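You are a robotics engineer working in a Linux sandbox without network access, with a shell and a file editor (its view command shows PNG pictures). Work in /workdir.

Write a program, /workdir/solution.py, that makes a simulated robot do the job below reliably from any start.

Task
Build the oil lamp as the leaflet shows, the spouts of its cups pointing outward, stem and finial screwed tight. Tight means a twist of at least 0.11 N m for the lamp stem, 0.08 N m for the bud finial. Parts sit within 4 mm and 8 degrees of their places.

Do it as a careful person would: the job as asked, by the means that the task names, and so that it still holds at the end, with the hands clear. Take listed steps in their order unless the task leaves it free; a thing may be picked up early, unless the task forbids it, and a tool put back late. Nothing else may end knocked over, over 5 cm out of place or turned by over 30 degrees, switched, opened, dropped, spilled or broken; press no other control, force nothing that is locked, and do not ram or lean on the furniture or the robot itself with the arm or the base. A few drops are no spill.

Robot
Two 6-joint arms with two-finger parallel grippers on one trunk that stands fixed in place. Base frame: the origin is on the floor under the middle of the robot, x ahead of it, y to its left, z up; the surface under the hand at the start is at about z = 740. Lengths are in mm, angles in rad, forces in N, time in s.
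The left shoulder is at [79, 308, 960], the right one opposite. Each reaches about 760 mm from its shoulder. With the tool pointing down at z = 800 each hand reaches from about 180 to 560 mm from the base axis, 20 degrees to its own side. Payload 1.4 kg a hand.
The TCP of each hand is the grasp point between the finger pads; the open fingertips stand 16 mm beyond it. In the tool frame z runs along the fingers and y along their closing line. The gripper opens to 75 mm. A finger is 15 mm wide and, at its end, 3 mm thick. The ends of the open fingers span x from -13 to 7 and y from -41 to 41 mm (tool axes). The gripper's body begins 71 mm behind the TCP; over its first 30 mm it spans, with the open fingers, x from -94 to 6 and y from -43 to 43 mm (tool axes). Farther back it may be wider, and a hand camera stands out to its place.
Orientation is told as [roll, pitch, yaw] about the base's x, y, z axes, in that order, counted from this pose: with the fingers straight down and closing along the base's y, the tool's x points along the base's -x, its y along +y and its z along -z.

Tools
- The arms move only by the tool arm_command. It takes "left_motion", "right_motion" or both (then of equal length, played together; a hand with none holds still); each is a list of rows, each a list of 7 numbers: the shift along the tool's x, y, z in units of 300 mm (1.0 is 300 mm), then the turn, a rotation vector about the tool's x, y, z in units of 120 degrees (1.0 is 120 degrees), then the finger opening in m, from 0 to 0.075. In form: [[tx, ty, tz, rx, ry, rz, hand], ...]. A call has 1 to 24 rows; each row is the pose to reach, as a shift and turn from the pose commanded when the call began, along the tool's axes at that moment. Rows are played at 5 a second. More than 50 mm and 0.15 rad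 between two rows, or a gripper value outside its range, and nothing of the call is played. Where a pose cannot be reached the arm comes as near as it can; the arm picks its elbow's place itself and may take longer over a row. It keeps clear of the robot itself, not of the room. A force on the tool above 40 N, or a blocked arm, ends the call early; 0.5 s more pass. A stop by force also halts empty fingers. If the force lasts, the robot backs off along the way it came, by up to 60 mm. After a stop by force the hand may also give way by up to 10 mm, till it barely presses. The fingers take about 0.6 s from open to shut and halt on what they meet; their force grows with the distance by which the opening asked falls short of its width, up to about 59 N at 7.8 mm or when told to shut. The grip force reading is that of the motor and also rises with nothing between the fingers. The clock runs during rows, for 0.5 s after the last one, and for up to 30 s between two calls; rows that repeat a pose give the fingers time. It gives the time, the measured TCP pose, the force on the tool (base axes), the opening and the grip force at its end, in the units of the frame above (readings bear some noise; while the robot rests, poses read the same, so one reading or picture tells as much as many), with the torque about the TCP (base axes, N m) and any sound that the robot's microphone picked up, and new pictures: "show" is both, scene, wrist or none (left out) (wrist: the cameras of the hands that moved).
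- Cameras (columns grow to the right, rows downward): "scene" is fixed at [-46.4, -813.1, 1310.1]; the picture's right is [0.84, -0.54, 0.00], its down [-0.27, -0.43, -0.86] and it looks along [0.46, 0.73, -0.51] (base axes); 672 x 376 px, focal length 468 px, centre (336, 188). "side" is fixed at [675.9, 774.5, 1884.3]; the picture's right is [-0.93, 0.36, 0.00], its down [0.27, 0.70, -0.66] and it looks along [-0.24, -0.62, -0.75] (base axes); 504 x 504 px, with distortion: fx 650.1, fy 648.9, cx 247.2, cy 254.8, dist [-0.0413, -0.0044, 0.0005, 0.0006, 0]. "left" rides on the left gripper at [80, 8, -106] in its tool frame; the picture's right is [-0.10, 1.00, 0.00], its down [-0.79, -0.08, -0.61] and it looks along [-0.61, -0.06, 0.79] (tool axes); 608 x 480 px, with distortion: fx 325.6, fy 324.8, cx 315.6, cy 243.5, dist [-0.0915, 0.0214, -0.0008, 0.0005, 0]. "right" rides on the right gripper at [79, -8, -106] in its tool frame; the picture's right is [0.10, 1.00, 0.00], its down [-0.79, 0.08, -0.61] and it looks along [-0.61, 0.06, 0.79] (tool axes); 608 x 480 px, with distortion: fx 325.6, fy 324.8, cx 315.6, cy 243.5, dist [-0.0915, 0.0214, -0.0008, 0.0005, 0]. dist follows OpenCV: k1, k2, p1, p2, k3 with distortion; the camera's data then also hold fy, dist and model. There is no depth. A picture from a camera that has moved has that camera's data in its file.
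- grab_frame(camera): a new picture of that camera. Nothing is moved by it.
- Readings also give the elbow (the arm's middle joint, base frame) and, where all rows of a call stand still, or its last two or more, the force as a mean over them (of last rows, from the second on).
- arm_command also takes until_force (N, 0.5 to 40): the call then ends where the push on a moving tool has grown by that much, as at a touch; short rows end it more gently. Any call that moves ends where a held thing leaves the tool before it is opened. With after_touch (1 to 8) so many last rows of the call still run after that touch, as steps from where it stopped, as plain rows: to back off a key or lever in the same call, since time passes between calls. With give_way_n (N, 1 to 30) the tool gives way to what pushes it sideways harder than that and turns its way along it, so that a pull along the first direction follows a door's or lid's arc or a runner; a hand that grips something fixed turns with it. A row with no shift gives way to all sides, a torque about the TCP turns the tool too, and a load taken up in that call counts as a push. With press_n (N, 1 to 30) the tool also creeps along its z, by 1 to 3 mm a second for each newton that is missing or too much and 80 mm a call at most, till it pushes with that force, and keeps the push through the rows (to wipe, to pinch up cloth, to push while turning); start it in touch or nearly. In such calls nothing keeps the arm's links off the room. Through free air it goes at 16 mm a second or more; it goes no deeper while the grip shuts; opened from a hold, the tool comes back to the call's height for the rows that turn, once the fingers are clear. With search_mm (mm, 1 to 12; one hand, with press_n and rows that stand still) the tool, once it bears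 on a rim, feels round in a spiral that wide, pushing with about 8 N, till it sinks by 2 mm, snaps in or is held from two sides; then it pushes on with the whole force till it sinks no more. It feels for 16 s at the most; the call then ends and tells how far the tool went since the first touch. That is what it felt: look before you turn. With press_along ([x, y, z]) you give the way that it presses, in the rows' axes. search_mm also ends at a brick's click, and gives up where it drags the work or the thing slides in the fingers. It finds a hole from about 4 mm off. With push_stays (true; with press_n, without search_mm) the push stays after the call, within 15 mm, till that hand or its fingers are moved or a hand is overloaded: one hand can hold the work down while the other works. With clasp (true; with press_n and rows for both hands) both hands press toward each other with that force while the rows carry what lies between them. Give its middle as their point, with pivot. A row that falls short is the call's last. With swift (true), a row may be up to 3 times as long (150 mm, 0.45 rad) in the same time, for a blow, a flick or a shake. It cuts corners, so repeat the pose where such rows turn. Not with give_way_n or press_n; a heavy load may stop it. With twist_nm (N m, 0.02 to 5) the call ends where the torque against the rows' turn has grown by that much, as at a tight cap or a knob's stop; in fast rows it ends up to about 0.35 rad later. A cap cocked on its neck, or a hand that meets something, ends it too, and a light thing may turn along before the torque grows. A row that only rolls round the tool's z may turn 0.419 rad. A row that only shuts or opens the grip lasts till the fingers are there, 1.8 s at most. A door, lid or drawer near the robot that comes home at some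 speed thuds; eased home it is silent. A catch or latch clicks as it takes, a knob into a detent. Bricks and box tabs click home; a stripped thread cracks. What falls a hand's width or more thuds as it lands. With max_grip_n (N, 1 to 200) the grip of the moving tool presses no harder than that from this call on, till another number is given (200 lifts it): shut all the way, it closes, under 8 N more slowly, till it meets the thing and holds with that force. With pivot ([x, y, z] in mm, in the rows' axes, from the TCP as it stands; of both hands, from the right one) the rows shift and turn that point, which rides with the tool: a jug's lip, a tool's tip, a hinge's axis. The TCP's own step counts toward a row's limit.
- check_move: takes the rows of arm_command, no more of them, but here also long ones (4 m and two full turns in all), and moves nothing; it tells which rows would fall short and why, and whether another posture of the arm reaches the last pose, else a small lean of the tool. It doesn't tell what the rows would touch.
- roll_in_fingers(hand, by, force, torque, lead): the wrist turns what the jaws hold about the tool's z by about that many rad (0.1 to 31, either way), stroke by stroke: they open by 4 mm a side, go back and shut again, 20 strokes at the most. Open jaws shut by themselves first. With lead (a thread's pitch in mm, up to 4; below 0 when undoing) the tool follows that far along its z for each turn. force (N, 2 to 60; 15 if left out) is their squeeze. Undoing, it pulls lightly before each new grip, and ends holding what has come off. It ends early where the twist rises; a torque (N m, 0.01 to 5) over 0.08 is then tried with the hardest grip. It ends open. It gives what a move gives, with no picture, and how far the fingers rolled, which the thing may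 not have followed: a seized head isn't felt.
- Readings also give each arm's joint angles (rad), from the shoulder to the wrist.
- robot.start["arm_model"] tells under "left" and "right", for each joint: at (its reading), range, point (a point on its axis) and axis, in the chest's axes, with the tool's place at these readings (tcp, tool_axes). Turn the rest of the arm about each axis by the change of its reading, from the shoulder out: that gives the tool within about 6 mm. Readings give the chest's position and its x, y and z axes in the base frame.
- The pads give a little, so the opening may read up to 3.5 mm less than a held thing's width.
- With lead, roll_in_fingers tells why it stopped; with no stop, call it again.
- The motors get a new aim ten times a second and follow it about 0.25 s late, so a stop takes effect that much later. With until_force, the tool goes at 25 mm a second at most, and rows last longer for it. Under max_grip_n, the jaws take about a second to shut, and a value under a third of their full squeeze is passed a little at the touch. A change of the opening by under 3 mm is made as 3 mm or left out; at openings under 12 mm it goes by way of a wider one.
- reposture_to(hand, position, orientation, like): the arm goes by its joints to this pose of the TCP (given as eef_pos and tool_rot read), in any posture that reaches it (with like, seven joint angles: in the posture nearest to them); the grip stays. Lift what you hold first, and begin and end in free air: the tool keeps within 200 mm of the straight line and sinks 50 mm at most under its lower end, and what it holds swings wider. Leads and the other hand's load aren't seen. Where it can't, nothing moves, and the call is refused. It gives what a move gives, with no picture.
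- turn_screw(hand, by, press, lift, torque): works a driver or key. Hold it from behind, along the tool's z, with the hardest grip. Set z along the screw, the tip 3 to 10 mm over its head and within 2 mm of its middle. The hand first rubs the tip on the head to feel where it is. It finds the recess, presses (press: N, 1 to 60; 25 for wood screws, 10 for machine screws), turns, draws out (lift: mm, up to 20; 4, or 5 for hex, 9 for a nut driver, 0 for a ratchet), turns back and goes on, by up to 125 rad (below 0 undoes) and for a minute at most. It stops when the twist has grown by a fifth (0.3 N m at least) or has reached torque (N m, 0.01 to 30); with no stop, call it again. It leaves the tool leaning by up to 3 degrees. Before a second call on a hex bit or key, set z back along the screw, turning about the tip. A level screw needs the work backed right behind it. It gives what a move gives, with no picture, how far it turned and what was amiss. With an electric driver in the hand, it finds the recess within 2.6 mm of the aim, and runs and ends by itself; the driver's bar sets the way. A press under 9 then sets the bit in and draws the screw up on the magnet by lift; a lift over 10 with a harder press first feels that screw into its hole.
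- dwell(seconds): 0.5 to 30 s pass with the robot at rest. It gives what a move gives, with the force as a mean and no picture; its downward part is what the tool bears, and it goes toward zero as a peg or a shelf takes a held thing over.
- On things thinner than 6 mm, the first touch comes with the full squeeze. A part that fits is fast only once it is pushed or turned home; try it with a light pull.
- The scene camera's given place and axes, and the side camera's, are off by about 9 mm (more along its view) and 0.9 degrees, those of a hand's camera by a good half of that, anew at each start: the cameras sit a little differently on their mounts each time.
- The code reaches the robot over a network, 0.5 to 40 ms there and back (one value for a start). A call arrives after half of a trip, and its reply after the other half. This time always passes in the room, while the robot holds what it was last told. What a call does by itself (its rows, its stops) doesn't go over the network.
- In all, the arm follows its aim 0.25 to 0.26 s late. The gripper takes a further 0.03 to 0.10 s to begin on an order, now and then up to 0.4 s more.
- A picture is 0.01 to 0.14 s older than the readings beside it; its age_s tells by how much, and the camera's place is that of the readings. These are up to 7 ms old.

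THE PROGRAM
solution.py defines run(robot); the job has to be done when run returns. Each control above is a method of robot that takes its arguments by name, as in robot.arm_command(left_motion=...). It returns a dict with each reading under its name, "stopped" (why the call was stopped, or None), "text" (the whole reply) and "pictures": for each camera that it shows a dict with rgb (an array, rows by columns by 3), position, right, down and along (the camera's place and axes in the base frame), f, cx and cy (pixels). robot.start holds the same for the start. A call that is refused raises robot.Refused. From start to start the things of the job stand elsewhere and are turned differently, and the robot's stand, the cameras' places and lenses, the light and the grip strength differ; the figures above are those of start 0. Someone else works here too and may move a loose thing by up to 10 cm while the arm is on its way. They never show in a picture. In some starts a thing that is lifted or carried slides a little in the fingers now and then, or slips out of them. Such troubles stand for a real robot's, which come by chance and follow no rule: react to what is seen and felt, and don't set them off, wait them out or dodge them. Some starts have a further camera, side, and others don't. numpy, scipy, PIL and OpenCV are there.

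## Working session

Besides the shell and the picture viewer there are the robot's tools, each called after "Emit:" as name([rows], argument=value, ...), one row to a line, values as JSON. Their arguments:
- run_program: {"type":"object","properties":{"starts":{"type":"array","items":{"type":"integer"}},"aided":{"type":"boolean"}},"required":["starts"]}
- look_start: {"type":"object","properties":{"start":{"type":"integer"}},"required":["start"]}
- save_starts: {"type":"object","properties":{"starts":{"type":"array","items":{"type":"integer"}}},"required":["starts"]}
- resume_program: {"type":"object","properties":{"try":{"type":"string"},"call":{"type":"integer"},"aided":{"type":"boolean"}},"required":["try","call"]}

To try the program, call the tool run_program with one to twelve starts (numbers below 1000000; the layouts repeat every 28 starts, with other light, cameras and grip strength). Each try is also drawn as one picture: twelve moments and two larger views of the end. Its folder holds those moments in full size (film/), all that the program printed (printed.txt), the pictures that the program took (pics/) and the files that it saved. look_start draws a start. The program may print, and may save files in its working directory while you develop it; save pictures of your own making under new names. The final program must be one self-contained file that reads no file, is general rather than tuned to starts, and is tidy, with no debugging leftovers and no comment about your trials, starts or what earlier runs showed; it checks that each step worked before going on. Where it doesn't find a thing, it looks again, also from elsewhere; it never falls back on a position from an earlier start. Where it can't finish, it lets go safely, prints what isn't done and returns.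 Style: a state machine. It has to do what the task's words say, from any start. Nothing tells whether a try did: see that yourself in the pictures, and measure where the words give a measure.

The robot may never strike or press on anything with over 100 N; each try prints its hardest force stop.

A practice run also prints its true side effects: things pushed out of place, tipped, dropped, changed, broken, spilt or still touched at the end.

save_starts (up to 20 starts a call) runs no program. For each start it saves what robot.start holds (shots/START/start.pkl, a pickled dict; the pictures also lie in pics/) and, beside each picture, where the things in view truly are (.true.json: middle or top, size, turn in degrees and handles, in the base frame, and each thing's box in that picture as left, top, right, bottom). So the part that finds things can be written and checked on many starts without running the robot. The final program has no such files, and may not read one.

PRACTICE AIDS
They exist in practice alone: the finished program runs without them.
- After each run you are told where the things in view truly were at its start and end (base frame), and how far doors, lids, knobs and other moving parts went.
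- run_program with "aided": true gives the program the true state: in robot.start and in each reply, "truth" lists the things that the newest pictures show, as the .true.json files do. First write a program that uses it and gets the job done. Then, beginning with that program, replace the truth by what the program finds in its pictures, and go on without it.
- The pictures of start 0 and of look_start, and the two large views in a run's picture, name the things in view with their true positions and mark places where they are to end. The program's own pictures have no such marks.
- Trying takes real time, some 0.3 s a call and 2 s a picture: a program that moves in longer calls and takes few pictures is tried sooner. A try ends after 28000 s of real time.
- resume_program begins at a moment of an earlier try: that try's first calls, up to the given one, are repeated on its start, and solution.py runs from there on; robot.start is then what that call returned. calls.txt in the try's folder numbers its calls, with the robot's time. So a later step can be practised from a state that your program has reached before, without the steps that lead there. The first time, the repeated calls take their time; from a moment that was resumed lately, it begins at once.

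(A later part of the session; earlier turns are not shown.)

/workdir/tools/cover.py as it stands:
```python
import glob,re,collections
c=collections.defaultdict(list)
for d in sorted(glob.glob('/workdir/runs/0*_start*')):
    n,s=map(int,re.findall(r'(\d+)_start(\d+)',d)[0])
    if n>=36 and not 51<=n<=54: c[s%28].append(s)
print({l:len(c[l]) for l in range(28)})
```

```bash
cd /workdir; sed -n 1560,1980p tmp/final.py
```

```text
            view = self.look_from(*choices[best])
            if self.bench.site is None:
                self.views.append(view)
                self.map_furniture()
            hidden, rest = self.scan(view, (tries[shows[best] & metal] >= 2).any())
            shown = view.sample(~hidden, cells) & (distances[best] < 450)
            found = view.sample(grown(rest, 5), cells)
            tries += shows[best]
            metal = found | metal & ~shown
            doubts = np.where(found, 40 * 0.4 ** tries, np.where(shown, 0, np.where(shows[best], 0.3, 1) * doubts))
            shows[best] = False


# ---------------------------------------------------------------------------------------------
# Picking up and setting down
# ---------------------------------------------------------------------------------------------

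PLAY = 14.0
DETOUR = 2.0
HEADROOM = 65.0
PADS = shift(0, 0, 8)


class Grasp(namedtuple("Grasp", "cost hand part pose width skew", defaults=[0])):
    """A hand's way to take a part: the tool's pose in the part's frame, the part's width there, and how askew it is."""

    @property
    def opening(self):
        return self.width + PLAY + 30 * self.skew


class Handling(Looking):
    """Takes parts up, and lays them elsewhere till a hand can hold them as their fitting needs."""

    def __init__(self, robot):
        super().__init__(robot)
        self.vain_looks, self.rest_spots = [], []

    def neighbours(self, part):
        """Shapes that may hide some of a loose or held part."""
        return self.bench.shapes(part, *(other for other in self.bench.loose if norm(other.middle - part.middle) > 110))

    def examine(self, view, part):
        """Looks closely at a loose part, which may have been mistaken or moved; gives what lies there."""
        others = self.bench.shapes(part)
        found = self.judge(view, part.kind, part.pose, others, 6)
        self.bench.loose.remove(part)
        found = self.retilt(view, found, others)
        if found.merit < (SEEN if part.kind is ARMS else PLAIN):
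            unknown = view.materials.hidden | grown(view.silhouette(others), 3)
            expected = view.silhouette([(part.kind.shape, part.pose)])
            metal = grown(grown(view.materials.metal & ~unknown, -1), 1) & grown(expected, 50)
            pieces = [blob for blob in blobs(metal, 60) if (blob & expected).any()]
            other = pieces and self.recognise(view, np.any(pieces, 0), unknown, others, True)
            if other and other.merit > found.merit + 0.04:
                found = other
        change = inv(part.pose) @ found.pose
        agrees = found.kind is part.kind and norm(found.middle - part.middle) < 9 and lean_of(change) < 9 * DEG
        if found.merit < SEEN - 0.1 * agrees:
            raise Interrupted(f"the {part.kind.name} is not where it was")
        self.enlist(found)
        return found

    def refind(self, view, part):
        """Corrects the pose of a part that is about to be gripped."""
        if part not in self.bench.loose:
            return self.see_lamp(view, 3)
        modes = upright_freedom(part.pose, part.kind.shape.centre, 1.5, [0.015, 0.015, 0.03])
        found = fit(view, part.kind.shape, part.pose, modes, self.neighbours(part), 2)
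        if found.score < min(SEEN - 0.05, 0.7 * part.merit) - 0.03 * min(len(self.vain_looks) - 1, 4):
            raise Interrupted(f"the {part.kind.name} is not where it was")
        part.pose = found.pose

    def tool_for(self, grasp, back=0):
        return self.bench.pose_of(grasp.part) @ grasp.pose @ shift(0, 0, -back)

    def approach(self, grasp):
        """Brings the open fingers to just before a part, and gives the view from there."""
        grasp.hand.asked = min(grasp.opening + 12, OPEN)
        self.travel(grasp.hand, self.tool_for(grasp, 42), hold=2)
        return grasp.hand.look()

    def close_on(self, grasp):
        hand = grasp.hand
        hand.asked = min(grasp.opening, OPEN)
        hand.line(self.tool_for(grasp, 18), 12, hold=2)
        self.refind(hand.look(), grasp.part)
        hand.line(self.tool_for(grasp, 8), 5)
        loose_arm = grasp.part.kind is ARMS and grasp.part in self.bench.loose
        sunk = np.clip(self.bench.grounding(grasp.part)[2, 3], 0, 3.5) if loose_arm else 0
        hand.line(self.tool_for(grasp, sunk - 1.2), 4, touching=True)
        if norm((hand.tool - self.tool_for(grasp))[:3, 3]) > (14 if grasp.part in self.bench.loose else 7):
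            hand.synced = False
            raise Interrupted(f"something keeps the fingers from the {grasp.part.kind.name}")
        self.shut(grasp)

    def shut(self, grasp):
        opening = grasp.hand.grip(0)
        if not grasp.width - 5 - 15 * grasp.skew < opening < grasp.opening - 5:
            raise Interrupted(f"the fingers missed the {grasp.part.kind.name}")

    def lift(self, grasp):
        """Takes up what the fingers have closed on, and looks how it sits in them."""
        hand, part = grasp.hand, grasp.part
        held = inv(hand.tool) @ part.pose
        hand.part, hand.width, hand.held = part, grasp.width, shift(0, -apply(held, grasp.pose[:3, 3])[1], 0) @ held
        self.bench.loose.remove(part)
        hand.line(shift(0, 0, max(32, part.kind.depth + 8)) @ hand.tool, 8, hold=2)
        self.check_grip(hand)
        self.see_held(hand.look())

    def see_held(self, view):
        """Finds how the part sits in the fingers, even if it has slid, pivoted or been squared by them."""
        hand = view.hand
        part, shape = hand.part, hand.part.kind.shape
        part.pose, pad = view.tool @ hand.held, inv(hand.held) @ PADS
        others, axis = self.neighbours(part), hand.held[:3, 2]
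        found = fit(view, shape, part.pose, freedom([1.5, 0.7, 1.5], [0.02, 0.04, 0.03], pad), others, 2)
        squarings = np.outer([0.5, 1] * bool(abs(axis[1]) > 0.15), np.arcsin(axis[1]) * unit(np.cross(Y, axis)))
        fits = [fit(view, shape, view.tool @ held, freedom([4, 1, 4], [0.04, 0.2, 0.06], inv(held) @ PADS), others, 3)
                for held in turn(np.r_[np.outer([0, -0.25, 0.25], Y), squarings], 9 * Z) @ hand.held]
        merits = [each.score * min(each.count / max(found.count, 1), 1) ** 0.3 for each in fits]
        found = fits[np.argmax(merits)] if max(merits) > found.score + 0.04 else found
        hand.held, hand.match = inv(view.tool) @ found.pose, found.score

    def let_go(self, hand):
        """Opens the fingers and draws them back, as far as the arm can."""
        hand.part = None
        hand.grip(max(hand.asked, hand.reading("opening") + PLAY + 2))
        hand.sync()
        way = hand.tool @ shift(np.outer(np.arange(0, 43, 6), -Z))
        hand.line(way[np.cumprod(hand.joints_for(way[1:])[1] > 0).sum()], 10, hold=2)

    def taking(self, hand, part, tools, openings, obstacles):
        """Cost of taking up a part at these tool poses; those that have failed before cost more."""
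        eyes = (tools @ shift(0, 0, -30) @ hand.mount())[..., :3, 3]
        return (effort(hand, self.bench.grounding(part) @ tools, openings, obstacles)
                + blindness(eyes, part.middle, obstacles) + sum(norm(eyes - eye) < 50 for eye in self.vain_looks))

    def pick_efforts(self, part, obstacles):
        """Cost of each hand, hold and roll for taking up a part."""
        kind = part.kind
        tools, openings = part.pose @ kind.grasps, kind.widths[:, None] + PLAY
        return np.array([self.taking(hand, part, tools, openings, obstacles) for hand in self.hands]) + kind.roll_costs

    def skew_grasps(self, part, fitting):
        """Each hand's best makeshift grasp for laying a part elsewhere: askew across it, or by its ends."""
        kind, obstacles = part.kind, self.bench.obstacles(part)
        for hand in self.hands if kind.waist else []:
            poses = (inv(part.pose) @ shift(apply(part.pose, kind.waist * Z)) @ SLANTS).reshape(-1, 4, 4)
            endwise = (abs(poses[:, 2, 1]) > 0.97) & (kind is FINIALS)
            skews = np.where(endwise, norm(poses[:, :2, 1]), abs(poses[:, 2, 1]))
            widths = np.where(endwise, np.ptp(kind.shape.points[:, 2]), kind.widths[0])
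            costs = self.taking(hand, part, part.pose @ poses, widths + PLAY + 5 * np.round(6 * skews), obstacles)
            costs += np.where(skews < 0.75, 8 * skews ** 2 + endwise * (3 + 20 * skews ** 2), np.inf)
            best = costs.argmin()
            yield Grasp(costs[best] + 1 + DETOUR + fitting.min(), hand, part, poses[best], widths[best], skews[best])

    def fitting_efforts(self, kind, bench):
        """Cost of each hand, hold and roll for bringing a part to the best of the free seats."""
        seats = np.array([bench.seat_pose(kind, seat) for seat in bench.free_seats(kind)])
        tools, obstacles = seats[:, None, None] @ kind.grasps, bench.obstacles()
        costs = np.array([effort(hand, tools, kind.widths[:, None] + PLAY, obstacles, HEADROOM).min(0)
                          for hand in self.hands])
        return (costs.min(-1, keepdims=True) if kind.round else costs) + kind.hold_costs[:, None]

    def best_grasp(self, parts, costs):
        """The cheapest of the grasps whose costs are given for each part, hand, hold and roll."""
        which, side, hold, roll = np.unravel_index(costs.argmin(), costs.shape)
        kind = parts[which].kind
        return Grasp(costs.min(), self.hands[side], parts[which], kind.grasps[hold, roll], kind.widths[hold])

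    def free_spots(self, kind, obstacles):
        """Places on the board with room for a part."""
        size = norm(kind.shape.points[:, :2] - kind.shape.centre[:2]).max()
        spots = apply(self.bench.board, np.mgrid[-150:151:10, -360:361:10, :1].reshape(3, -1).T)
        spots = spots[self.bench.on_board(spots, max(size + 8, 30)) & (norm(spots - self.bench.site) > 125 + size)]
        room = obstacles.tree.query(spots + 12 * Z)[0] - size
        return thinned(spots[np.argsort(-room)[:(room > 16).sum()]], 50)

    def crowding(self, kind, poses, obstacles):
        """Cost of resting poses that leave little room round the part."""
        points = apply(poses, kind.balls[::2, :3])
        room = obstacles.tree.query(points, distance_upper_bound=40)[0].min(-1)
        fits = (room > 14) & self.bench.on_board(points, 6).all(-1)
        return np.where(fits, 0.3 * (1 - np.minimum(room, 40) / 40), np.inf)

    def roadmap(self, part, fitting):
        """Values of resting poses and of holds, given what each hand and hold costs in fitting the part.

        Gives the poses (spot, rest, direction), the cost that is left from each, and the cost that is
        left for each hand and hold where the part is set down at least once more, if need be just as it is held.
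        """
        kind, obstacles = part.kind, self.bench.obstacles(part, later=True)
        rests = kind.rests[:1] if kind is CUPS else kind.rests
        poses = kind.resting(DIRECTIONS[None] @ rests[:, None], self.free_spots(kind, obstacles)[:, None, None])
        costs = np.stack([effort(hand, poses[..., None, :, :] @ kind.holds, kind.widths + PLAY, obstacles)
                          for hand in self.hands], -2)
        if kind is not ARMS:
            costs[:, 0] = costs[:, 0].min(1, keepdims=True)
        crowding = self.crowding(kind, poses, obstacles)
        onward = np.full(fitting.shape, np.inf)
        for _ in range(4):
            left = crowding + (costs + np.minimum(fitting, onward)).min((-1, -2))
            onward = DETOUR + (costs + left[..., None, None]).min((0, 1, 2), initial=np.inf)
        return poses, left, onward.clip(max=40)

    def best_rest(self, hand, fitting):
        """The resting pose for the held part that serves best for what is still to be done with it."""
        part, kind, obstacles = hand.part, hand.part.kind, self.bench.obstacles(later=True)

        def bother(poses):
            tools = poses @ inv(hand.held)
            camera_room = obstacles.tree.query((tools @ hand.mount())[..., :3, 3], distance_upper_bound=45)[0]
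            return (effort(hand, tools, hand.width + PLAY, obstacles) + self.crowding(kind, poses, obstacles)
                    + 2 * (camera_room < 45) + norm(tools[..., :3, 3] - hand.tool[:3, 3]) / 2000
                    + sum(0.7 * (norm(poses[..., :3, 3] - spot) < 70) for spot in self.rest_spots))

        poses, left, onward = self.roadmap(part, fitting)
        spots = apply(poses, kind.shape.centre)[..., None, :] * [1, 1, 0] + BOARD * Z
        rolls = np.zeros(1) if kind is ARMS else np.array([0.5, -0.5]) * np.pi - heading(inv(hand.held)[:3, 1])
        poses = kind.resting(frame(poses[..., None, :3, :3]) @ spin(rolls), spots)
        costs = bother(poses) + np.minimum(left, 20)[..., None]
        choices = list(zip(costs.ravel(), poses.reshape(-1, 4, 4)))
        if costs.min(initial=np.inf) > 6:
            as_held = kind.resting(DIRECTIONS[:, None] @ frame((hand.tool @ hand.held)[:3, :3]), spots[:, 0, 0, 0])
            for poses, costs in zip(as_held, bother(as_held)):
                for k in np.argsort(costs)[:min(4, np.isfinite(costs).sum())]:
                    left = self.pick_efforts(Part(kind, poses[k]), obstacles) + np.minimum(fitting, onward)[..., None]
                    choices.append((costs[k] + min(left.min(), 20) + 2, poses[k]))
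        cost, pose = min(choices, key=lambda choice: choice[0], default=(np.inf, None))
        if not np.isfinite(cost):
            raise Interrupted(f"no room to set the {kind.name} down")
        return pose

    def set_down(self, hand, fitting):
        part, pose = hand.part, self.best_rest(hand, fitting)
        self.rest_spots.append(pose[:3, 3])
        self.travel(hand, shift(0, 0, 28) @ pose @ inv(hand.held))
        self.see_held(hand.look())
        hand.line(shift(0, 0, -5) @ pose @ inv(hand.held), 5, hold=2, touching=True)
        self.check_grip(hand)
        part.pose = hand.tool @ hand.held
        self.bench.loose.append(part)
        self.let_go(hand)
        self.examine(hand.look(), part)


# ---------------------------------------------------------------------------------------------
# Fitting a held part to the lamp
# ---------------------------------------------------------------------------------------------

AIMS = np.r_[np.zeros((3, 3)), 1.3 * toward(np.array([0, 180, 90, 270]) * DEG)]
FAINT = 0.27
STROKE = 170 * DEG
FIRM, TIGHT = 0.26, 0.35


def in_place(kind, local):
    """Whether a pose in a seat's frame is that of a seated part, but for its thread."""
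    return norm(local[:3, 3]) < 4 + kind.thread and lean_of(local) < 7 * DEG


class Fitting(Handling):
    """Lines a held part up with its seat by sight and lowers it; turns the lamp and its screws."""

    def see_fitted(self, views, part, others=(), doubts=(1,)):
        """Measures a part on the lamp; gives the best fit, and its pose in the frame of its seat."""
        kind, bench = part.kind, self.bench
        seat, others = bench.seat_pose(kind, part.seat), [*bench.lamp_shapes(part), *others]
        guess = seat @ shift(0, 0, np.clip((inv(seat) @ bench.pose_of(part))[2, 3], 0, kind.thread))
        modes = freedom([0.6, 0.6, 1.2 if kind.round else 0.7], [0.015, 0.025, 0.03])
        found = max((fit(view, kind.shape, guess, modes * doubt, others, 2) for view in views for doubt in doubts),
                    key=lambda each: each.score * min(each.count, 80))
        if found.score > FAINT:
            part.pose = inv(bench.lamp.pose) @ found.pose
        return found, inv(seat) @ found.pose

    def see_seat(self, view, seat, doubt=2.0):
        hand = view.hand
        self.see_lamp(view, doubt)
        arm = self.bench.bearer(hand.part.kind, seat)
        if arm:
            self.see_fitted([view], arm, [(CUP, view.tool @ hand.held)])

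    def sight(self, hand, seat):
        """Looks at lamp and held part, and gives the part's pose in the seat's frame."""
        view, kind = hand.look(), hand.part.kind
        self.see_seat(view, seat)
        modes = freedom([0.6, 0.3, 0.6], [0.01, 0.02, 0.015], inv(hand.held) @ PADS)
        found = fit(view, kind.shape, view.tool @ hand.held, modes, self.bench.lamp_shapes())
        pose = found.pose
        if found.score < 0.75 * hand.match:
            self.see_held(view)
            pose = view.tool @ hand.held
        local = inv(self.bench.seat_pose(kind, seat)) @ pose
        return local

    def over(self, hand, seat, height, roll=0.0):
        """Tool pose that has the held part so high over its seat."""
        return self.bench.seat_pose(hand.part.kind, seat) @ shift(0, 0, height) @ spin(roll) @ inv(hand.held)

    def best_seat(self, hand):
        """The free seat to which the held part is brought most easily: (cost, seat, roll)."""
        kind, obstacles = hand.part.kind, self.bench.obstacles()
        rolls, choices = ROLLS if kind.round else np.zeros(1), []
        for seat in self.bench.free_seats(kind):
            tools = self.over(hand, seat, 0, rolls)
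            costs = effort(hand, tools, hand.width + PLAY, obstacles, HEADROOM - 8)
            costs += 0.2 * hand.joints_for(tools)[0][:, 5] ** 2
            choices.append((costs.min(), seat, rolls[costs.argmin()]))
        return min(choices)

    def line_up(self, hand, seat, aim):
        """Turns the wrist joints till a turn of the shoulder alone would lead the tip to a point of the seat's mouth.

        Gives the shoulder's turn that takes the tip 3 mm into the mouth, or None if it is beside the mouth and too low.
        """
        kind = hand.part.kind
        hand.relax()
        for _ in range(5):
            local = self.sight(hand, seat)
            tool, joints, place = hand.tool, hand.joints, self.bench.seat_pose(kind, seat)
            tip, mouth = apply(place @ local, kind.tip), apply(place, kind.tip + aim + kind.depth * Z)
            slides, turns = np.split(hand.kinematics.jacobian(joints + hand.deviation(joints)), 2)
            turns = tool[:3, :3] @ turns
            slides = tool[:3, :3] @ slides + np.cross(turns.T, tip - tool[:3, 3]).T
            twist = 0 if kind.round else -heading(local[:3, 0])
            wrist = np.linalg.solve(np.r_[slides, turns[2:]][:, [1, 3, 4, 5]], np.r_[mouth - tip, twist])[1:]
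            miss, low = norm(slides[:2, 3:5] @ wrist[:2]), tip[2] < mouth[2] + 1
            if low and miss > 3.5:
                return None
            if low or miss < 0.5 and abs(twist) < 1 * DEG:
                break
            hand.creep(np.r_[0, 0, 0, wrist])
        return -max(tip[2] - mouth[2] + 3, 1) / slides[2, 1]

    def lower(self, hand, drop):
        """Brings the hovering part down by a turn of the shoulder alone."""
        aims, start = np.tile(hand.aim, (4, 1)), hand.bearing(hand.joints)[1] + hand.lags[int(drop > 0), 1]
        aims[:, 1] = start + np.linspace(0, drop + 0.003 * np.sign(drop), 4)
        hand.play(aims)

    def push(self, hand, seat, roll):
        """Pushes the held part toward its seat as long as it sinks, and gives its pose in the seat's frame."""
        kind = hand.part.kind
        for beyond in (4, 10, 18):
            hand.line(self.over(hand, seat, kind.thread - beyond, roll), 3, touching=True)
            self.check_grip(hand)
            local = self.sight(hand, seat)
            short = kind.tip_offset(local)[2]
            regripped = 1.5 < short < kind.depth - 6 and self.grip_higher(hand, seat)
            if not regripped and not kind.home < short < kind.depth - 3.5 or norm(kind.tip_offset(local)[:2]) > 6:
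                break
        return local

    def grip_higher(self, hand, seat):
        """Shifts the grip on an arm that is in its slot, if the fingertips would meet the hub before it is home."""
        tips = apply(inv(self.bench.lamp.pose) @ self.over(hand, seat, 0), finger_shape(hand.width).points)
        dip = (HUB_TOP - tips[norm(tips[:, :2]) < 31, 2]).max(initial=0)
        if dip > 0.5:
            pose = hand.tool @ hand.held
            hand.relax()
            hand.grip(hand.width + 8)
            hand.line(shift(0, 0, dip + 2.5) @ hand.tool, 3, touching=True)
            hand.grip(0)
            hand.held = inv(hand.tool) @ pose
        return dip > 0.5

    def insert(self, hand, seat, roll):
        """Slides the held part home. Where it lands on the rim, that tells how far from the camera it truly is."""
        kind, drift, hover = hand.part.kind, np.zeros(3), 9
        self.travel(hand, self.over(hand, seat, kind.depth + 24, roll), hold=2)
        view = hand.look()
        self.see_held(view)
        self.see_seat(view, seat, 5)
        for aim in AIMS:
            hand.line(self.over(hand, seat, kind.depth + hover, roll), 5)
            drop = self.line_up(hand, seat, aim - drift)
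            if drop is None:
                hand.line(shift(0, 0, 18) @ hand.tool, 4, touching=True)
                hover += 4
                continue
            self.lower(hand, drop)
            local = self.push(hand, seat, roll)
            landing = kind.tip_offset(local)
            if landing[2] < kind.home and norm(landing[:2]) < 5:
                return hand.line(self.over(hand, seat, min(landing[2], kind.thread), roll), 3, touching=True)
            pose = self.bench.seat_pose(kind, seat) @ local
            if abs(landing[2] - kind.depth) < 4.5:
                ray = unit(apply(pose, kind.tip) - (hand.tool @ hand.mount())[:3, 3])
                pose = shift(ray * np.clip(0.8 * (kind.depth - landing[2]) / min(ray[2], -0.3), -3, 3)) @ pose
                drift = np.clip(drift + 0.5 * (landing - aim), -2, 2) * [1, 1, 0]
            hand.held = inv(hand.tool) @ pose
            hand.line(shift(0, 0, kind.depth + 14 - landing[2]) @ hand.tool, 4, touching=True)
            if landing[2] < kind.depth - 4.5:
                self.see_held(hand.look())
        raise Interrupted(f"the {kind.name} does not go into its seat")

    def sits(self, part, views):
        """Whether the views, as far as they show a fitted part, have it in its seat, a cup with its spout outward."""
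        found, local = self.see_fitted(views, part)
        if found.score < SEEN:
            found, local = self.see_fitted(views, part, doubts=(1, 3))
        if found.count < 40:
            return True
        if part.kind is CUPS:
            turns, others = found.pose @ spin(np.arange(4) * np.pi / 2), self.bench.lamp_shapes(part)
            merits = sum(turn_merits(view, CUP, turns, others) for view in views)
            if merits.max() > merits[0] + 10:
                return False
        return found.score > FAINT and in_place(part.kind, local)

    def seated(self, part, seat):
        """Enters a part as fitted to a seat."""
        bench = self.bench
        part.seat = seat
        part.pose = inv(bench.lamp.pose) @ bench.seat_pose(part.kind, seat) @ shift(0, 0, part.kind.thread)
        bench.fitted.append(part)

    def find_seated(self, kind, views):
```

```bash
cd /workdir; sed -n 1980,2400p tmp/final.py
```

```text
    def find_seated(self, kind, views):
        """Looks whether a free seat is taken after all, as by a part that has left the fingers on its way in."""
        for seat in self.bench.free_seats(kind):
            part = Part(kind, None)
            self.seated(part, seat)
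            found, local = self.see_fitted(views, part)
            possible = self.missing(kind) + len(self.loose_of(kind)) >= 0
            if possible and found.score > SEEN and found.count > 50 and in_place(kind, local):
                self.lost_at = None
                self.forget_extra(kind)
            else:
                self.bench.fitted.remove(part)

    def leave(self, hand, part):
        """Lets go of a seated part and looks that it has stayed."""
        self.let_go(hand)
        view = hand.look()
        self.see_lamp(view, 4)
        if not self.sits(part, [view]):
            raise Interrupted(f"the {part.kind.name} may not sit in its place")

    def unseat(self, view, part):
        """Takes a part that is off its seat for a loose one again."""
        pose = self.bench.pose_of(part)
        self.bench.fitted.remove(part)
        found = self.judge(view, part.kind, pose @ shift(0, 0, 4), self.bench.lamp_shapes(), 4, 0.15)
        if found.merit > SEEN:
            self.enlist(found)
        raise Interrupted(f"the {part.kind.name} does not sit in its place")

    # Moving the lamp, and screwing

    def lamp_moves(self, angle, offset=np.zeros(3)):
        """Small displacements that add up to a turn about the lamp's axis and a shift."""
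        parts = np.linspace(0, 1, int(max(abs(angle) / 0.1, norm(offset) / 12)) + 2)[:, None]
        return shift(parts * offset) @ turn(parts * angle * Z, self.bench.lamp.pose[:3, 3])

    def best_stroke(self, handles, moves):
        """The grasp on one of these parts that follows the moves best, and which part of them it can follow."""
        bench, choices = self.bench, []
        for part in handles:
            tools = moves[:, None, None] @ bench.pose_of(part) @ part.kind.grasps
            obstacles, openings = bench.obstacles(part), part.kind.widths[:, None] + PLAY
            for hand in self.hands:
                reach = np.cumprod(hand.strain(tools) < 0.4, 0)[1:].mean(0)
                costs = effort(hand, tools[0], openings, obstacles) + (lean_of(tools[0] @ DOWN) / (25 * DEG)) ** 2
                costs += np.where(reach > 0, 3 / np.maximum(reach, 0.01), np.inf) + 0.3 * (hand in self.away)
                best = np.unravel_index(costs.argmin(), costs.shape)
                grasp = Grasp(costs[best], hand, part, part.kind.grasps[best], part.kind.widths[best[0]])
                choices.append((grasp, reach[best]))
        grasp, reach = min(choices, key=lambda choice: choice[0].cost)
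        if not np.isfinite(grasp.cost):
            raise Interrupted(f"no hand can turn the {grasp.part.kind.name}")
        self.see_lamp(self.approach(grasp), 5)
        self.close_on(grasp)
        return grasp, reach

    def sweep(self, hand, tools, **options):
        """Leads a hand through tool poses, of which it stands at the first."""
        joints, room = hand.joints_for(tools[1:])
        if room[:len(room) // 2 + 1].min() < -0.005:
            raise OutOfReach("out of reach")
        hand.follow(joints[np.minimum.accumulate(room) > -0.005], **options)

    def move_lamp(self, angle):
        """Turns the lamp on its foot and draws it toward its site.

        By the stem it turns clockwise only, and the hand bears some of its weight, as the stem may slip in the fingers.
        """
        bench = self.bench
        handles = (bench.fitted_of(STEMS) or bench.fitted_of(ARMS)).values()
        offset = (bench.site - bench.lamp.pose[:3, 3]) * [1, 1, 0]
        offset = unit(offset) * (min(norm(offset), 15) if handles else norm(offset) + 20)
        angle += np.sign(angle) * 6 * DEG
        grasp, reach = self.best_stroke(handles or [bench.lamp], self.lamp_moves(angle, offset))
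        hand, before, tool = grasp.hand, bench.lamp.pose, grasp.hand.tool
        by_stem = grasp.part.kind is STEMS
        moves = shift(0, 0, 12 * by_stem) @ self.lamp_moves(reach * angle, reach * offset)
        try:
            self.sweep(hand, moves @ self.tool_for(grasp))
            hand.relax()
        finally:
            bench.lamp.pose = standing(place_of(hand.tool @ inv(tool) @ before))
        self.let_go(hand)
        self.see_lamp(hand.look(), 5, np.arange(-12, 24 - by_stem * reach * angle / DEG, 12))

    def twist(self, hand, tools):
        """One stroke of screwing; gives the twist at its end."""
        try:
            self.sweep(hand, tools, twist_nm=TIGHT - 0.1)
        except Resisted:
            self.sweep(hand, self.lamp_moves(-0.16) @ hand.tool, hold=2)
        return hand.reading("moment")[2]

    def screw(self, part):
        """Turns a seated part clockwise, stroke by stroke, till it is down and resists, or turns the lamp with it."""
        grasp, reach = self.best_stroke([part], self.lamp_moves(-STROKE))
        hand, bench = grasp.hand, self.bench
        start, twists = shift(-bench.pose_of(part)[:3, 3]) @ self.tool_for(grasp), []

        def stroke(height):
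            return self.lamp_moves(-reach * STROKE) @ shift(bench.pose_of(part)[:3, 3] + height * Z) @ start

        for _ in range(int((part.kind.thread + 4) * 2 * np.pi / (reach * STROKE))):
            twists.append(self.twist(hand, stroke(-2)))
            before, resists = bench.lamp.pose, twists[-1] > TIGHT or sum(twist > FIRM for twist in twists) > 2
            hand.relax()
            hand.grip(grasp.width + 2 * PLAY)
            view = hand.look()
            self.see_lamp(view, 5, range(-36, 36, 12) if resists else (0, -12))
            height = self.see_fitted([view], part)[1][2, 3]
            turned = abs(wrap(heading((inv(before) @ bench.lamp.pose)[:3, 0]), SLOTS[1])) > 8 * DEG
            part.tight = (resists or turned) and height < 2
            if part.tight:
                return self.let_go(hand)
            hand.sync()
            self.sweep(hand, stroke(1)[::-1])
            self.shut(grasp)
        raise Interrupted(f"the {part.kind.name} does not get tight")


# ---------------------------------------------------------------------------------------------
# The job
# ---------------------------------------------------------------------------------------------

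HARD = 3.0
PATIENCE = 24


class Builder(Fitting):
    """The state machine. Each state is a method that does its step, checks it, and gives the next state."""

    def __init__(self, robot):
        super().__init__(robot)
        self.troubles = (Interrupted, robot.Refused, ValueError, IndexError, cv2.error)
        self.grasp = self.fitting = self.angle = self.lost_at = None
        self.direct = self.cleared = False
        self.best_progress = self.attempts = self.refits = self.turns = 0

    def run(self):
        state = self.survey
        while state:
            try:
                state = state()
            except self.troubles as trouble:
                print(f"{state.__name__}: {trouble}")
                self.attempts += 2
                state = self.recover
            if state and self.attempts > PATIENCE:
                state = self.give_up

    @property
    def holder(self):
        return next((hand for hand in self.hands if hand.part), None)

    def slack_screw(self):
        return next((part for part in self.bench.fitted if part.kind.thread and not part.tight), None)

    def next_kind(self):
        return next((kind for kind in LEAFLET_ORDER if self.bench.free_seats(kind)), None)

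    def all_picks(self, parts, bench):
        return np.array([self.pick_efforts(part, bench.obstacles(part)) for part in parts])

    def lamp_turns(self):
        """The angles by which the lamp may be turned, the least first, each with its cost."""
        steps = range(-18, 0) if self.bench.fitted_of(STEMS) else [*range(-10, 0), *range(1, 11)]
        return [(step * 18 * DEG, 0.8 + 0.1 * abs(step) + 0.4 * self.turns) for step in sorted(steps, key=abs)]

    def way_to_uncover(self, parts, cost):
        """Whether turning the lamp, or drawing it away, would free one of these parts; sets the angle and the site."""
        bench = self.bench
        away = min(((bench.lamp.middle - part.middle) * [1, 1, 0] for part in parts), key=norm)
        if norm(away) > 170 or self.attempts < 2:
            return False
        then, self.angle = min((self.all_picks(parts, bench.turned(angle)).min() + bother, angle)
                               for angle, bother in self.lamp_turns()[:8])
        if then > 2 * HARD:
            sites = bench.lamp.pose[:3, 3] + 25 * toward(heading(away) + np.array([0, 45, -45, 80, -80]) * DEG)
            bench.site = sites[bench.on_board(sites, 55).argmax()]
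        return then < cost or not np.isfinite(cost)

    def choose_site(self):
        """Chooses where to build: where the lamp stands, unless a place nearby is much easier to reach."""
        bench = self.bench
        here = standing(place_of(bench.lamp.pose))[:3, 3]
        spots = apply(bench.board, np.mgrid[-90:91:10, -300:61:10, :1].reshape(3, -1).T)
        spots = np.r_[[here], spots[norm(spots - (bench.board @ RACK_SEATS[0])[:3, 3]) > 150]]
        near, far = np.sort([norm((spots - hand.shoulder)[:, :2]) for hand in self.hands], 0)
        racker = min(self.hands, key=lambda hand: norm((bench.board @ RACK[1])[:3, 3] - hand.shoulder))
        costs = (np.maximum(norm((spots - racker.shoulder)[:, :2]) - 390, 0) / 100) ** 2
        costs += (np.maximum(near - 400, 0) / 100) ** 2
        costs += (np.clip(far - 430, 0, 150) / 150) ** 2 + (np.maximum(330 - spots[:, 0], 0) / 30) ** 2
        costs += norm(spots - here) / 350 + 1.0 * (norm(spots - here) > 0)
        costs += sum(0.4 * (norm((spots - part.middle)[:, :2]) < 135) for part in bench.loose if part.kind is not ARMS)
        bench.site = spots[costs.argmin() if not bench.fitted else 0]

    # States

    def survey(self):
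        """Finds the base, calibrates both arms on it, and maps the bench."""
        first = self.find_lamp()
        self.places = self.places or [place_of(self.bench.lamp.pose)]
        for hand in sorted(self.hands, key=lambda hand: hand is not first):
            self.calibrate_hand(hand, 7)
        if not any(hand.calibrated for hand in self.hands):
            raise Interrupted("the base shows too badly to calibrate an arm on it")
        self.map_furniture()
        self.explore()
        self.map_furniture()
        self.choose_site()
        return self.choose

    def search(self):
        """Looks for the parts whose places are not known."""
        self.explore(self.lost_at)
        self.lost_at = None
        lacking = [kind.name for kind in LEAFLET_ORDER if self.missing(kind) > 0]
        if lacking:
            print("not found:", ", ".join(lacking))
            self.attempts += 6
        return self.choose

    def choose(self):
        """Decides what the leaflet asks for next, and how to go about it."""
        progress = len(self.bench.fitted) + sum(part.tight for part in self.bench.fitted)
        self.attempts += 1
        if progress > self.best_progress:
            self.best_progress, self.attempts, self.turns = progress, 0, 0
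            self.vain_looks, self.rest_spots = [], []
        kind = self.next_kind()
        if self.slack_screw():
            return self.tighten
        if not kind:
            return self.inspect
        if not self.loose_of(kind) or self.lost_at is not None:
            return self.search
        return self.plan if self.cleared else self.clear

    def clear(self):
        """Picks out a part that might roll off the board, or could hardly be taken from under the lamp's arms later."""
        bench = self.bench
        urgency = {part: (not bench.may_roll_off(part), norm(part.middle - bench.site)) for part in bench.loose}
        for part in sorted(bench.loose, key=urgency.get):
            if bench.may_roll_off(part) or part.kind is not ARMS and norm(part.middle - bench.site) < 240:
                now, later = (self.pick_efforts(part, bench.obstacles(part, later=later)) for later in (False, True))
                if bench.may_roll_off(part) and self.attempts < 6 or later.min() > now.min() + 1:
                    self.fitting = self.fitting_efforts(part.kind, bench).min(-1).clip(max=20)
                    onward = self.roadmap(part, self.fitting)[2]
                    grasps = [self.best_grasp([part], (now + onward[..., None])[None]),
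                              *self.skew_grasps(part, self.fitting)]
                    self.grasp, self.direct = min(grasps, key=lambda grasp: grasp.cost), False
                    if np.isfinite(self.grasp.cost):
                        self.attempts -= 1
                        return self.pick
        self.cleared, self.angle = True, 0
        return self.turn if norm(bench.site - bench.lamp.pose[:3, 3]) > 30 else self.choose

    def plan(self):
        """Picks a part and a grasp, and weighs turning the lamp or laying the part elsewhere first."""
        kind, bench = self.next_kind(), self.bench
        parts = self.loose_of(kind)
        picks, fitting = self.all_picks(parts, bench), self.fitting_efforts(kind, bench)
        if picks.min() > HARD and self.way_to_uncover(parts, picks.min()):
            return self.turn
        self.grasp, self.direct, self.angle = self.best_grasp(parts, picks + fitting), True, 0
        cost, best_fitting = self.grasp.cost, fitting
        for angle, bother in self.lamp_turns() if kind.count > 1 and np.isfinite(picks.min()) else []:
            if cost > bother + kind.hold_costs.min() + 0.3:
                fitted = self.fitting_efforts(kind, bench.turned(angle)) + bother
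                best_fitting = np.minimum(best_fitting, fitted)
                if (picks + fitted).min() < cost:
                    cost, self.angle = (picks + fitted).min(), angle
        self.fitting = best_fitting.min(-1)
        if cost > DETOUR + self.fitting.min() + 0.5:
            onward = self.roadmap(parts[picks.min((1, 2, 3)).argmin()], self.fitting)[2]
            detour = self.best_grasp(parts, picks + onward[..., None])
            if detour.cost < cost:
                cost, self.grasp, self.direct, self.angle = detour.cost, detour, False, 0
        for part in parts if cost > HARD else []:
            for skew in self.skew_grasps(part, self.fitting):
                if skew.cost < cost:
                    cost, self.grasp, self.direct, self.angle = skew.cost, skew, False, 0
        if not np.isfinite(cost):
            self.lost_at = parts[0].middle
            bench.loose.remove(parts[0])
            raise Interrupted(f"no hand can take the {kind.name} as it lies")
        return self.turn if self.angle else self.pick

    def turn(self):
        self.turns += bool(self.angle)
        self.move_lamp(self.angle)
        return self.choose

    def pick(self):
        """Looks at the part from close by, and takes it if it lies as planned."""
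        grasp = self.grasp
        self.lost_at, planned = grasp.part.middle, self.tool_for(grasp)
        self.vain_looks.append((self.tool_for(grasp, 30) @ grasp.hand.mount())[:3, 3])
        part = self.examine(self.approach(grasp), grasp.part)
        if part.kind.round or part.kind is CUPS and not self.direct and self.attempts > 4:
            grasp = grasp._replace(pose=spin(heading((inv(part.pose) @ grasp.part.pose)[:3, 0])) @ grasp.pose)
        tools = np.array([planned, part.pose @ grasp.pose])
        self.lost_at, change = None, step_of(inv(tools[0]) @ tools[1])
        grounded = np.array([self.bench.grounding(grasp.part), self.bench.grounding(part)]) @ tools
        before, now = effort(grasp.hand, grounded, grasp.opening, self.bench.obstacles(part))
        moved = norm(change[:3]) > 16 or norm(change[3:]) > 12 * DEG
        if part.kind is not grasp.part.kind or moved or now > before + 2.5 and self.attempts < 6:
            self.vain_looks.pop()
            self.attempts += 0.5
            return self.choose
        grasp = grasp._replace(part=part)
        self.close_on(grasp)
        self.lift(grasp)
        self.vain_looks.pop()
        self.refits = 0
        return self.mount if self.direct else self.lay_down

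    def lay_down(self):
        self.direct = False
        self.set_down(self.holder, self.fitting)
        return self.choose

    def mount(self):
        """Puts the held part in its seat."""
        hand = self.holder
        part = hand.part
        cost, seat, roll = self.best_seat(hand)
        self.refits += 1
        if not np.isfinite(cost) or self.refits > 2:
            return self.lay_down
        self.insert(hand, seat, roll)
        self.seated(part, seat)
        self.leave(hand, part)
        return self.choose

    def tighten(self):
        self.screw(self.slack_screw())
        return self.choose

    def inspect(self):
        """Looks the finished lamp over, and takes the hands away."""
        self.check_lamp(min(self.hands, key=lambda hand: hand in self.away))
        for hand in self.hands:
            self.park(hand)
        print("The lamp is built.")

    def recover(self):
        """Gets the working hand clear, and looks again at the lamp."""
        hand = self.holder or min(self.hands, key=lambda hand: hand in self.away)
        self.withdraw(hand)
        if self.bench.site is None:
            return self.survey
        self.check_lamp(hand)
        if hand.part:
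            return self.mount if self.direct else self.lay_down
        return self.choose

    def give_up(self):
        """Puts down what is held, takes the hands away and tells what is not done."""
        for hand in sorted(self.hands, key=lambda hand: not hand.part):
            with contextlib.suppress(*self.troubles):
                self.withdraw(hand)
                if hand.part:
                    self.set_down(hand, self.fitting)
            with contextlib.suppress(*self.troubles):
                self.park(hand)
        undone = [f"{len(self.bench.free_seats(kind))} x {kind.name} not fitted"
                  for kind in LEAFLET_ORDER if self.bench.free_seats(kind)]
        undone += [f"{part.kind.name} not tight" for part in [self.slack_screw()] if part]
        print("Not done:", "; ".join(undone) or "the last look at the lamp")
        self.attempts = 0

    # Recovery

    def withdraw(self, hand):
        """Backs a hand off from whatever it was doing, and notices if it has lost its part."""
        if hand.part and hand.grip(0) < 0.5 * hand.width:
            print(f"the {hand.part.kind.name} has fallen")
            self.lost_at, hand.part = hand.tool[:3, 3], None
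        with contextlib.suppress(Interrupted):
            if hand.part:
                hand.sync()
                hand.line(shift(0, 0, hand.part.kind.depth + 10) @ hand.tool, 6, touching=True)
            elif self.bench.obstacles().clearance(hand.tool, hand_balls(hand)) < 15:
                self.let_go(hand)

    def check_lamp(self, hand):
        """Finds the lamp anew, and makes sure from two sides that the parts on it are in their seats."""
        bench, views = self.bench, []
        for yaws in ((-45, -25, 0), (45, 25)):
            target = apply(bench.lamp.pose, 90 * Z)
            tools = self.outlooks(hand, target, (220, 260, 300, 350), yaws, (0, 12, 24, 36), 930)
            if len(tools):
                distance = norm((tools @ hand.mount())[:, :3, 3] - bench.lamp.middle)
                views.append(self.look_from(hand, tools[np.argmin(hand.strain(tools) + distance / 200)]))
                try:
                    self.see_lamp(views[-1], 6, (0, -12, 12, -72, 72, -144, 144))
                except Interrupted:
                    self.find_lamp(hand)
                    self.choose_site()
                    self.cleared, views = False, []
        kind = self.next_kind()
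        if views and kind and (kind.count > 1 or self.missing(kind) > 0):
            self.find_seated(kind, views)
        last = bench.fitted[-1].kind if bench.fitted else None
        for part in [part for part in bench.fitted if part.kind in (last, CUPS) and not part.tight]:
            if views and not self.sits(part, views):
                self.lost_at = bench.pose_of(part)[:3, 3]
                self.unseat(views[-1], part)


def run(robot):
    Builder(robot).run()
```

```bash
cd /workdir; grep -n -B3 -A3 "#DEV" src/*.py | grep -v "^--" | cut -c1-170 | sed -n 1,200p | grep -n -B2 -A2 "#DEV" | grep -v "^--" | cut -c1-160 | head -150; python tools/cover.py
```

```text
1:src/15_dev.py:1:NOTES = []  #DEV
2:src/15_dev.py:2:def note(tag, view, items, *values):  #DEV
3:src/15_dev.py:3:    import pickle, time  #DEV
4:src/15_dev.py:4:    np.set_printoptions(precision=2, suppress=True, linewidth=200)  #DEV
5:src/15_dev.py:5:    def text(v):  #DEV
6:src/15_dev.py:6:        if isinstance(v, np.ndarray) and v.shape == (6,): return f"{v[:3]}{v[3:] / DEG}".replace("  ", " ")  #DEV
7-src/15_dev.py:7:        return f"{v:.2f}" if isinstance(v, (float, np.floating)) else str([int(x) for x in v]) if isinstance(v, list) and v and isinstance(v[0
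8:src/15_dev.py:8:    mark = ""  #DEV
9:src/15_dev.py:9:    if view is not None:  #DEV
10:src/15_dev.py:10:        mark = f"#{len(NOTES)}"; NOTES.append(0)  #DEV
11:src/15_dev.py:11:        names = {id(v): k for k, v in globals().items() if isinstance(v, Shape)}  #DEV
12-src/15_dev.py:12:        pic = dict(jpg=cv2.imencode(".jpg", view.rgb, [cv2.IMWRITE_JPEG_QUALITY, 97, cv2.IMWRITE_JPEG_SAMPLING_FACTOR, cv2.IMWRITE_JPEG_SAMP
13-src/15_dev.py:13:        with open("notes.pkl", "ab") as f: pickle.dump(dict(tag=tag, pic=pic, pose=view.pose, tool=view.tool, joints=view.joints, opening=vi
14:src/15_dev.py:14:    print(f"{time.process_time():.0f}s {tag}{mark}", *map(text, values))  #DEV
15-src/20_mesh.py-94-        marks = np.arange(0.5, total[-1])
16-src/20_mesh.py-95-        i = np.searchsorted(total, marks)
17-src/20_mesh.py-96-        part = 1 - (total[i] - marks) / size[i]
18:src/20_mesh.py:97:        self.src = (np.r_[shown, -1 - np.arange(len(self.lines))][i], part)  #DEV
19-src/20_mesh.py-98-        return ends[i, 0] + along[i] * part[:, None], unit(along[i]), outward[i]
20-src/20_mesh.py-99-
23-src/30_vision.py-121-            back = inv(place)
24-src/30_vision.py-122-            keep[keep] = ~shape.hides(apply(back, eye), apply(back, points[keep]))
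25:src/30_vision.py:123:        if len(members) == 1: self.src = (members[0][0].src[0][keep], members[0][0].src[1][keep])  #DEV
26-src/30_vision.py-124-        self.points, self.seen = points[keep], seen[keep]
27-src/30_vision.py-125-        self.pixels = view.pixels(self.seen)
30-src/40_hand.py-172-            if norm(step_of(inv(before) @ self.tool) * np.repeat([1, 200], 3)) < 1:
31-src/40_hand.py-173-                break
32:src/40_hand.py:174:            note("    moving", None, [], step_of(inv(before) @ self.tool))  #DEV
33-src/40_hand.py-175-        view.hand, view.joints, view.opening, view.last_row = self, self.joints, self.reading("opening"), 345
34-src/40_hand.py-176-        self.locate(view)
44-src/40_hand.py-278-            self.lags += 0.004 * np.sign(off) * stuck
45-src/40_hand.py-279-            self.taps[way] = np.clip(self.taps[way] + 0.0015 * (share < 0.3) - 0.002 * (share > 1.7), 0.006, 0.035)
46:src/40_hand.py:280:            note("    tap", None, [], off[3:] * 1000, (self.joints - before)[3:] * 1000, self.taps[way][3:] * 1000)  #DEV
47-src/40_hand.py-281-
48-src/40_hand.py-282-    def relax(self):
51-src/50_bench.py-195-            lengths[blocked] = lengths[blocked[::-1]] = np.inf
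52-src/50_bench.py-196-        if path[-1] == 1 and not blocked:
53:src/50_bench.py:197:            if margin < 22: note("route", None, [], margin, len(path), _)  #DEV
54-src/50_bench.py-198-            return nodes[np.repeat(path, 2)[2:-1]], pace
55:src/50_bench.py:199:    __import__("pickle").dump((hand.name, hand.errors, ends, balls, obstacles.tree.data), open("noway.pkl", "wb"))  #DEV
56-src/50_bench.py-200-    raise OutOfReach("no free way for the arm")
57-src/55_looking.py-79-            hand.synced &= norm((hand.tool - tool)[:3, 3]) < 11
58-src/55_looking.py-80-            if hand.synced:
59-src/55_looking.py-81-                break
60:src/55_looking.py:82:            note("again", None, [], step_of(inv(tool) @ hand.tool))  #DEV
61-src/55_looking.py-83-        self.check_grip(hand)
62-src/55_looking.py-84-
65-src/55_looking.py-150-                    1 + (doubt > 2)) for angle in turns]
66-src/55_looking.py-151-        found = fits[np.argmax([each.score - abs(angle) / 3000 for each, angle in zip(fits, turns)])]
67:src/55_looking.py:152:        self.lamp_score = found.score  #DEV
68-src/55_looking.py:153:        if doubt > 3 or found.score < SEEN: note("lamp", view, [(shape, found.pose @ M) for shape, M in self.bench.lamp_body()], found.
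69-src/55_looking.py-154-        if found.score < SEEN and doubt < 4:
73-src/55_looking.py-165-            (shape, tool), view.blockers = view.blockers[0], []
74-src/55_looking.py-166-            found = fit(view, shape, tool, freedom([5, 5, 7], 0.6 * DEG, hand.mount()), searches=2)
75:src/55_looking.py:167:            note("fingers", None, [], hand.name, found.score, step_of(inv(hand.given_mount) @ inv(found.pose) @ view.pose))  #DEV
76-src/55_looking.py-168-            if found.score > 0.55:
77-src/55_looking.py-169-                white = whitening(found.information, freedom(0.3, 0.2 * DEG))
87-src/55_looking.py-201-        if not sure or found.score < 0.45:
88-src/55_looking.py-202-            found = max(found, self.spot_lamp(view), key=lambda each: each.score)
89:src/55_looking.py:203:        note("base", view, [(BASE, found.pose)], hand.name, found.score, found.count, step_of(inv(lamp.pose) @ found.pose))  #DEV
90-src/55_looking.py-204-        if found.score > 0.45 and found.count > 120:
91-src/55_looking.py-205-            twist = heading((inv(lamp.pose) @ found.pose)[:3, 0])
101-src/55_looking.py-249-        self.bench.board = board @ shift(*np.median(racked, 0), 0) if len(racked) > 2 else board
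102-src/55_looking.py-250-        self.bench.leaflet = find_leaflet(views, self.bench.board)
103:src/55_looking.py:251:        note("board", None, [], step_of(self.bench.board), self.bench.leaflet and step_of(self.bench.leaflet[1]))  #DEV
104-src/55_looking.py-252-
105-src/55_looking.py-253-    def missing(self, kind):
115-src/55_looking.py-337-            shown = view.sample(~hidden, points).mean()
116-src/55_looking.py-338-            if shown > 0.5 and view.sample(grown(materials.metal, 3) & ~hidden, points).mean() < 0.35 * shown:
117:src/55_looking.py:339:                note("gone", view, [(part.kind.shape, part.pose)], part.kind.name, part.middle)  #DEV
118-src/55_looking.py-340-                bench.loose.remove(part)
119-src/55_looking.py-341-        for seat in bench.board @ RACK_SEATS if self.missing(ARMS) > 0 else []:
122-src/55_looking.py-347-                    other = self.judge(view, ARMS, seat @ shift(offset) @ LEANING_ON_RACK, bench.shapes(), 5, 0.12)
123-src/55_looking.py-348-                    part = max(part, other, key=lambda each: each.merit)
124:src/55_looking.py:349:                note("rack", view, [(ARM, part.pose)], part.merit, step_of(inv(seat) @ part.pose))  #DEV
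125-src/55_looking.py-350-                if part.merit > SEEN:
126-src/55_looking.py-351-                    self.enlist(part)
140-src/60_handling.py-34-        others = self.bench.shapes(part)
141-src/60_handling.py-35-        found = self.judge(view, part.kind, part.pose, others, 6)
142:src/60_handling.py:36:        note("examine", view, [(part.kind.shape, found.pose)], part.kind.name, found.merit, step_of(inv(part.pose) @ found.pose))  #DE
143-src/60_handling.py-37-        self.bench.loose.remove(part)
144-src/60_handling.py-38-        found = self.retilt(view, found, others)
154-src/60_handling.py-59-        modes = upright_freedom(part.pose, part.kind.shape.centre, 1.5, [0.015, 0.015, 0.03])
155-src/60_handling.py-60-        found = fit(view, part.kind.shape, part.pose, modes, self.neighbours(part), 2)
156:src/60_handling.py:61:        note("refind", view, [(part.kind.shape, found.pose)], part.kind.name, found.score, found.count, step_of(inv(part.pose) @ found
157-src/60_handling.py-62-        if found.score < min(SEEN - 0.05, 0.7 * part.merit) - 0.03 * min(len(self.vain_looks) - 1, 4):
158-src/60_handling.py-63-            raise Interrupted(f"the {part.kind.name} is not where it was")
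161-src/60_handling.py-82-        sunk = np.clip(self.bench.grounding(grasp.part)[2, 3], 0, 3.5) if loose_arm else 0
162-src/60_handling.py-83-        hand.line(self.tool_for(grasp, sunk - 1.2), 4, touching=True)
163:src/60_handling.py:84:        note("at grasp", None, [], step_of(inv(self.tool_for(grasp)) @ hand.tool), hand.reading("contact_force"))  #DEV
164-src/60_handling.py-85-        if norm((hand.tool - self.tool_for(grasp))[:3, 3]) > (14 if grasp.part in self.bench.loose else 7):
165-src/60_handling.py-86-            hand.synced = False
168-src/60_handling.py-90-    def shut(self, grasp):
169-src/60_handling.py-91-        opening = grasp.hand.grip(0)
170:src/60_handling.py:92:        note("grip", None, [], opening)  #DEV
171-src/60_handling.py-93-        if not grasp.width - 5 - 15 * grasp.skew < opening < grasp.opening - 5:
172-src/60_handling.py-94-            raise Interrupted(f"the fingers missed the {grasp.part.kind.name}")
175-src/60_handling.py-115-                for held in turn(np.r_[np.outer([0, -0.25, 0.25], Y), squarings], 9 * Z) @ hand.held]
176-src/60_handling.py-116-        merits = [each.score * min(each.count / max(found.count, 1), 1) ** 0.3 for each in fits]
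177:src/60_handling.py:117:        wide = fits[np.argmax(merits)]  #DEV
178-src/60_handling.py-118-        found = fits[np.argmax(merits)] if max(merits) > found.score + 0.04 else found
179:src/60_handling.py:119:        note("held", view, [(shape, found.pose)], found.score, wide.score, found.count, step_of(inv(part.pose @ pad) @ found.pose @ p
180-src/60_handling.py-120-        hand.held, hand.match = inv(view.tool) @ found.pose, found.score
181-src/60_handling.py-121-
184-src/60_handling.py-228-        if not np.isfinite(cost):
185-src/60_handling.py-229-            raise Interrupted(f"no room to set the {kind.name} down")
186:src/60_handling.py:230:        note("set down", None, [], kind.name, hand.name, pose[:3, 3], lean_of(pose) / DEG, cost, len(spots))  #DEV
187-src/60_handling.py-231-        return pose
188-src/60_handling.py-232-
191-src/60_handling.py-239-        self.check_grip(hand)
192-src/60_handling.py-240-        part.pose = hand.tool @ hand.held
193:src/60_handling.py:241:        note("down", None, [], step_of(inv(pose) @ part.pose), hand.reading("contact_force"))  #DEV
194-src/60_handling.py-242-        self.bench.loose.append(part)
195-src/60_handling.py-243-        self.let_go(hand)
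198-src/70_fitting.py-27-        found = max((fit(view, kind.shape, guess, modes * doubt, others, 2) for view in views for doubt in doubts),
199-src/70_fitting.py-28-                    key=lambda each: each.score * min(each.count, 80))
200:src/70_fitting.py:29:        note("fitted", views[0], [(kind.shape, found.pose)], kind.name, part.seat, found.score, found.count, step_of(inv(seat) @ found.
{0: 3, 1: 4, 2: 4, 3: 5, 4: 2, 5: 3, 6: 3, 7: 3, 8: 3, 9: 3, 10: 5, 11: 2, 12: 3, 13: 2, 14: 2, 15: 5, 16: 3, 17: 2, 18: 3, 19: 13, 20: 3, 21: 2, 22: 3, 23: 3, 24: 2, 25: 2, 26: 6, 27: 2}
```

```bash
cd /workdir; grep -n -A14 "def sight(self" src/70_fitting.py | cut -c1-220; grep -n -A18 "def give_up" src/80_states.py; cat sub.py; cat solution.py
```

```text
41:    def sight(self, hand, seat):
42-        """Looks at lamp and held part, and gives the part's pose in the seat's frame."""
43-        view, kind = hand.look(), hand.part.kind
44-        self.see_seat(view, seat)
45-        modes = freedom([0.6, 0.3, 0.6], [0.01, 0.02, 0.015], inv(hand.held) @ PADS)
46-        found = fit(view, kind.shape, view.tool @ hand.held, modes, self.bench.lamp_shapes())
47-        pose = found.pose
48-        if found.score < 0.75 * hand.match:
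49-            self.see_held(view)
50-            pose = view.tool @ hand.held
51-        local = inv(self.bench.seat_pose(kind, seat)) @ pose
52-        note("sight", view, [(kind.shape, pose)] + self.bench.lamp_shapes(), self.lamp_score, found.score, step_of(local), hand.reading("contact_force"))  #DEV
53-        return local
54-
55-    def over(self, hand, seat, height, roll=0.0):
248:    def give_up(self):
249-        """Puts down what is held, takes the hands away and tells what is not done."""
250-        for hand in sorted(self.hands, key=lambda hand: not hand.part):
251-            with contextlib.suppress(*self.troubles):
252-                self.withdraw(hand)
253-                if hand.part:
254-                    self.set_down(hand, self.fitting)
255-            with contextlib.suppress(*self.troubles):
256-                self.park(hand)
257-        undone = [f"{len(self.bench.free_seats(kind))} x {kind.name} not fitted"
258-                  for kind in LEAFLET_ORDER if self.bench.free_seats(kind)]
259-        undone += [f"{part.kind.name} not tight" for part in [self.slack_screw()] if part]
260-        print("Not done:", "; ".join(undone) or "the last look at the lamp")
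261-        self.attempts = 0
262-
263-    # Recovery
264-
265-    def withdraw(self, hand):
266-        """Backs a hand off from whatever it was doing, and notices if it has lost its part."""
def sub(p,*pairs):
    p=p if '/' in p else __import__('glob').glob(f'/workdir/src/{p}*')[0]
    s=open(p).read()
    for a,b in pairs:
        assert a in s,(p,a); s=s.replace(a,b)
    open(p,'w').write(s)
import sys,traceback; sys.path.insert(0,'/workdir/dev')
from ex import *
def run(robot):
    sys.stdout=open('out.txt','w',buffering=1); t0=time.time(); b=None
    try: b=Builder(robot); b.run()
    except Exception: print(traceback.format_exc())
    print('REAL',time.time()-t0,'RSS',__import__('resource').getrusage(0).ru_maxrss//1000)
    if robot.start.get('truth') is not None: verdict(robot)
```

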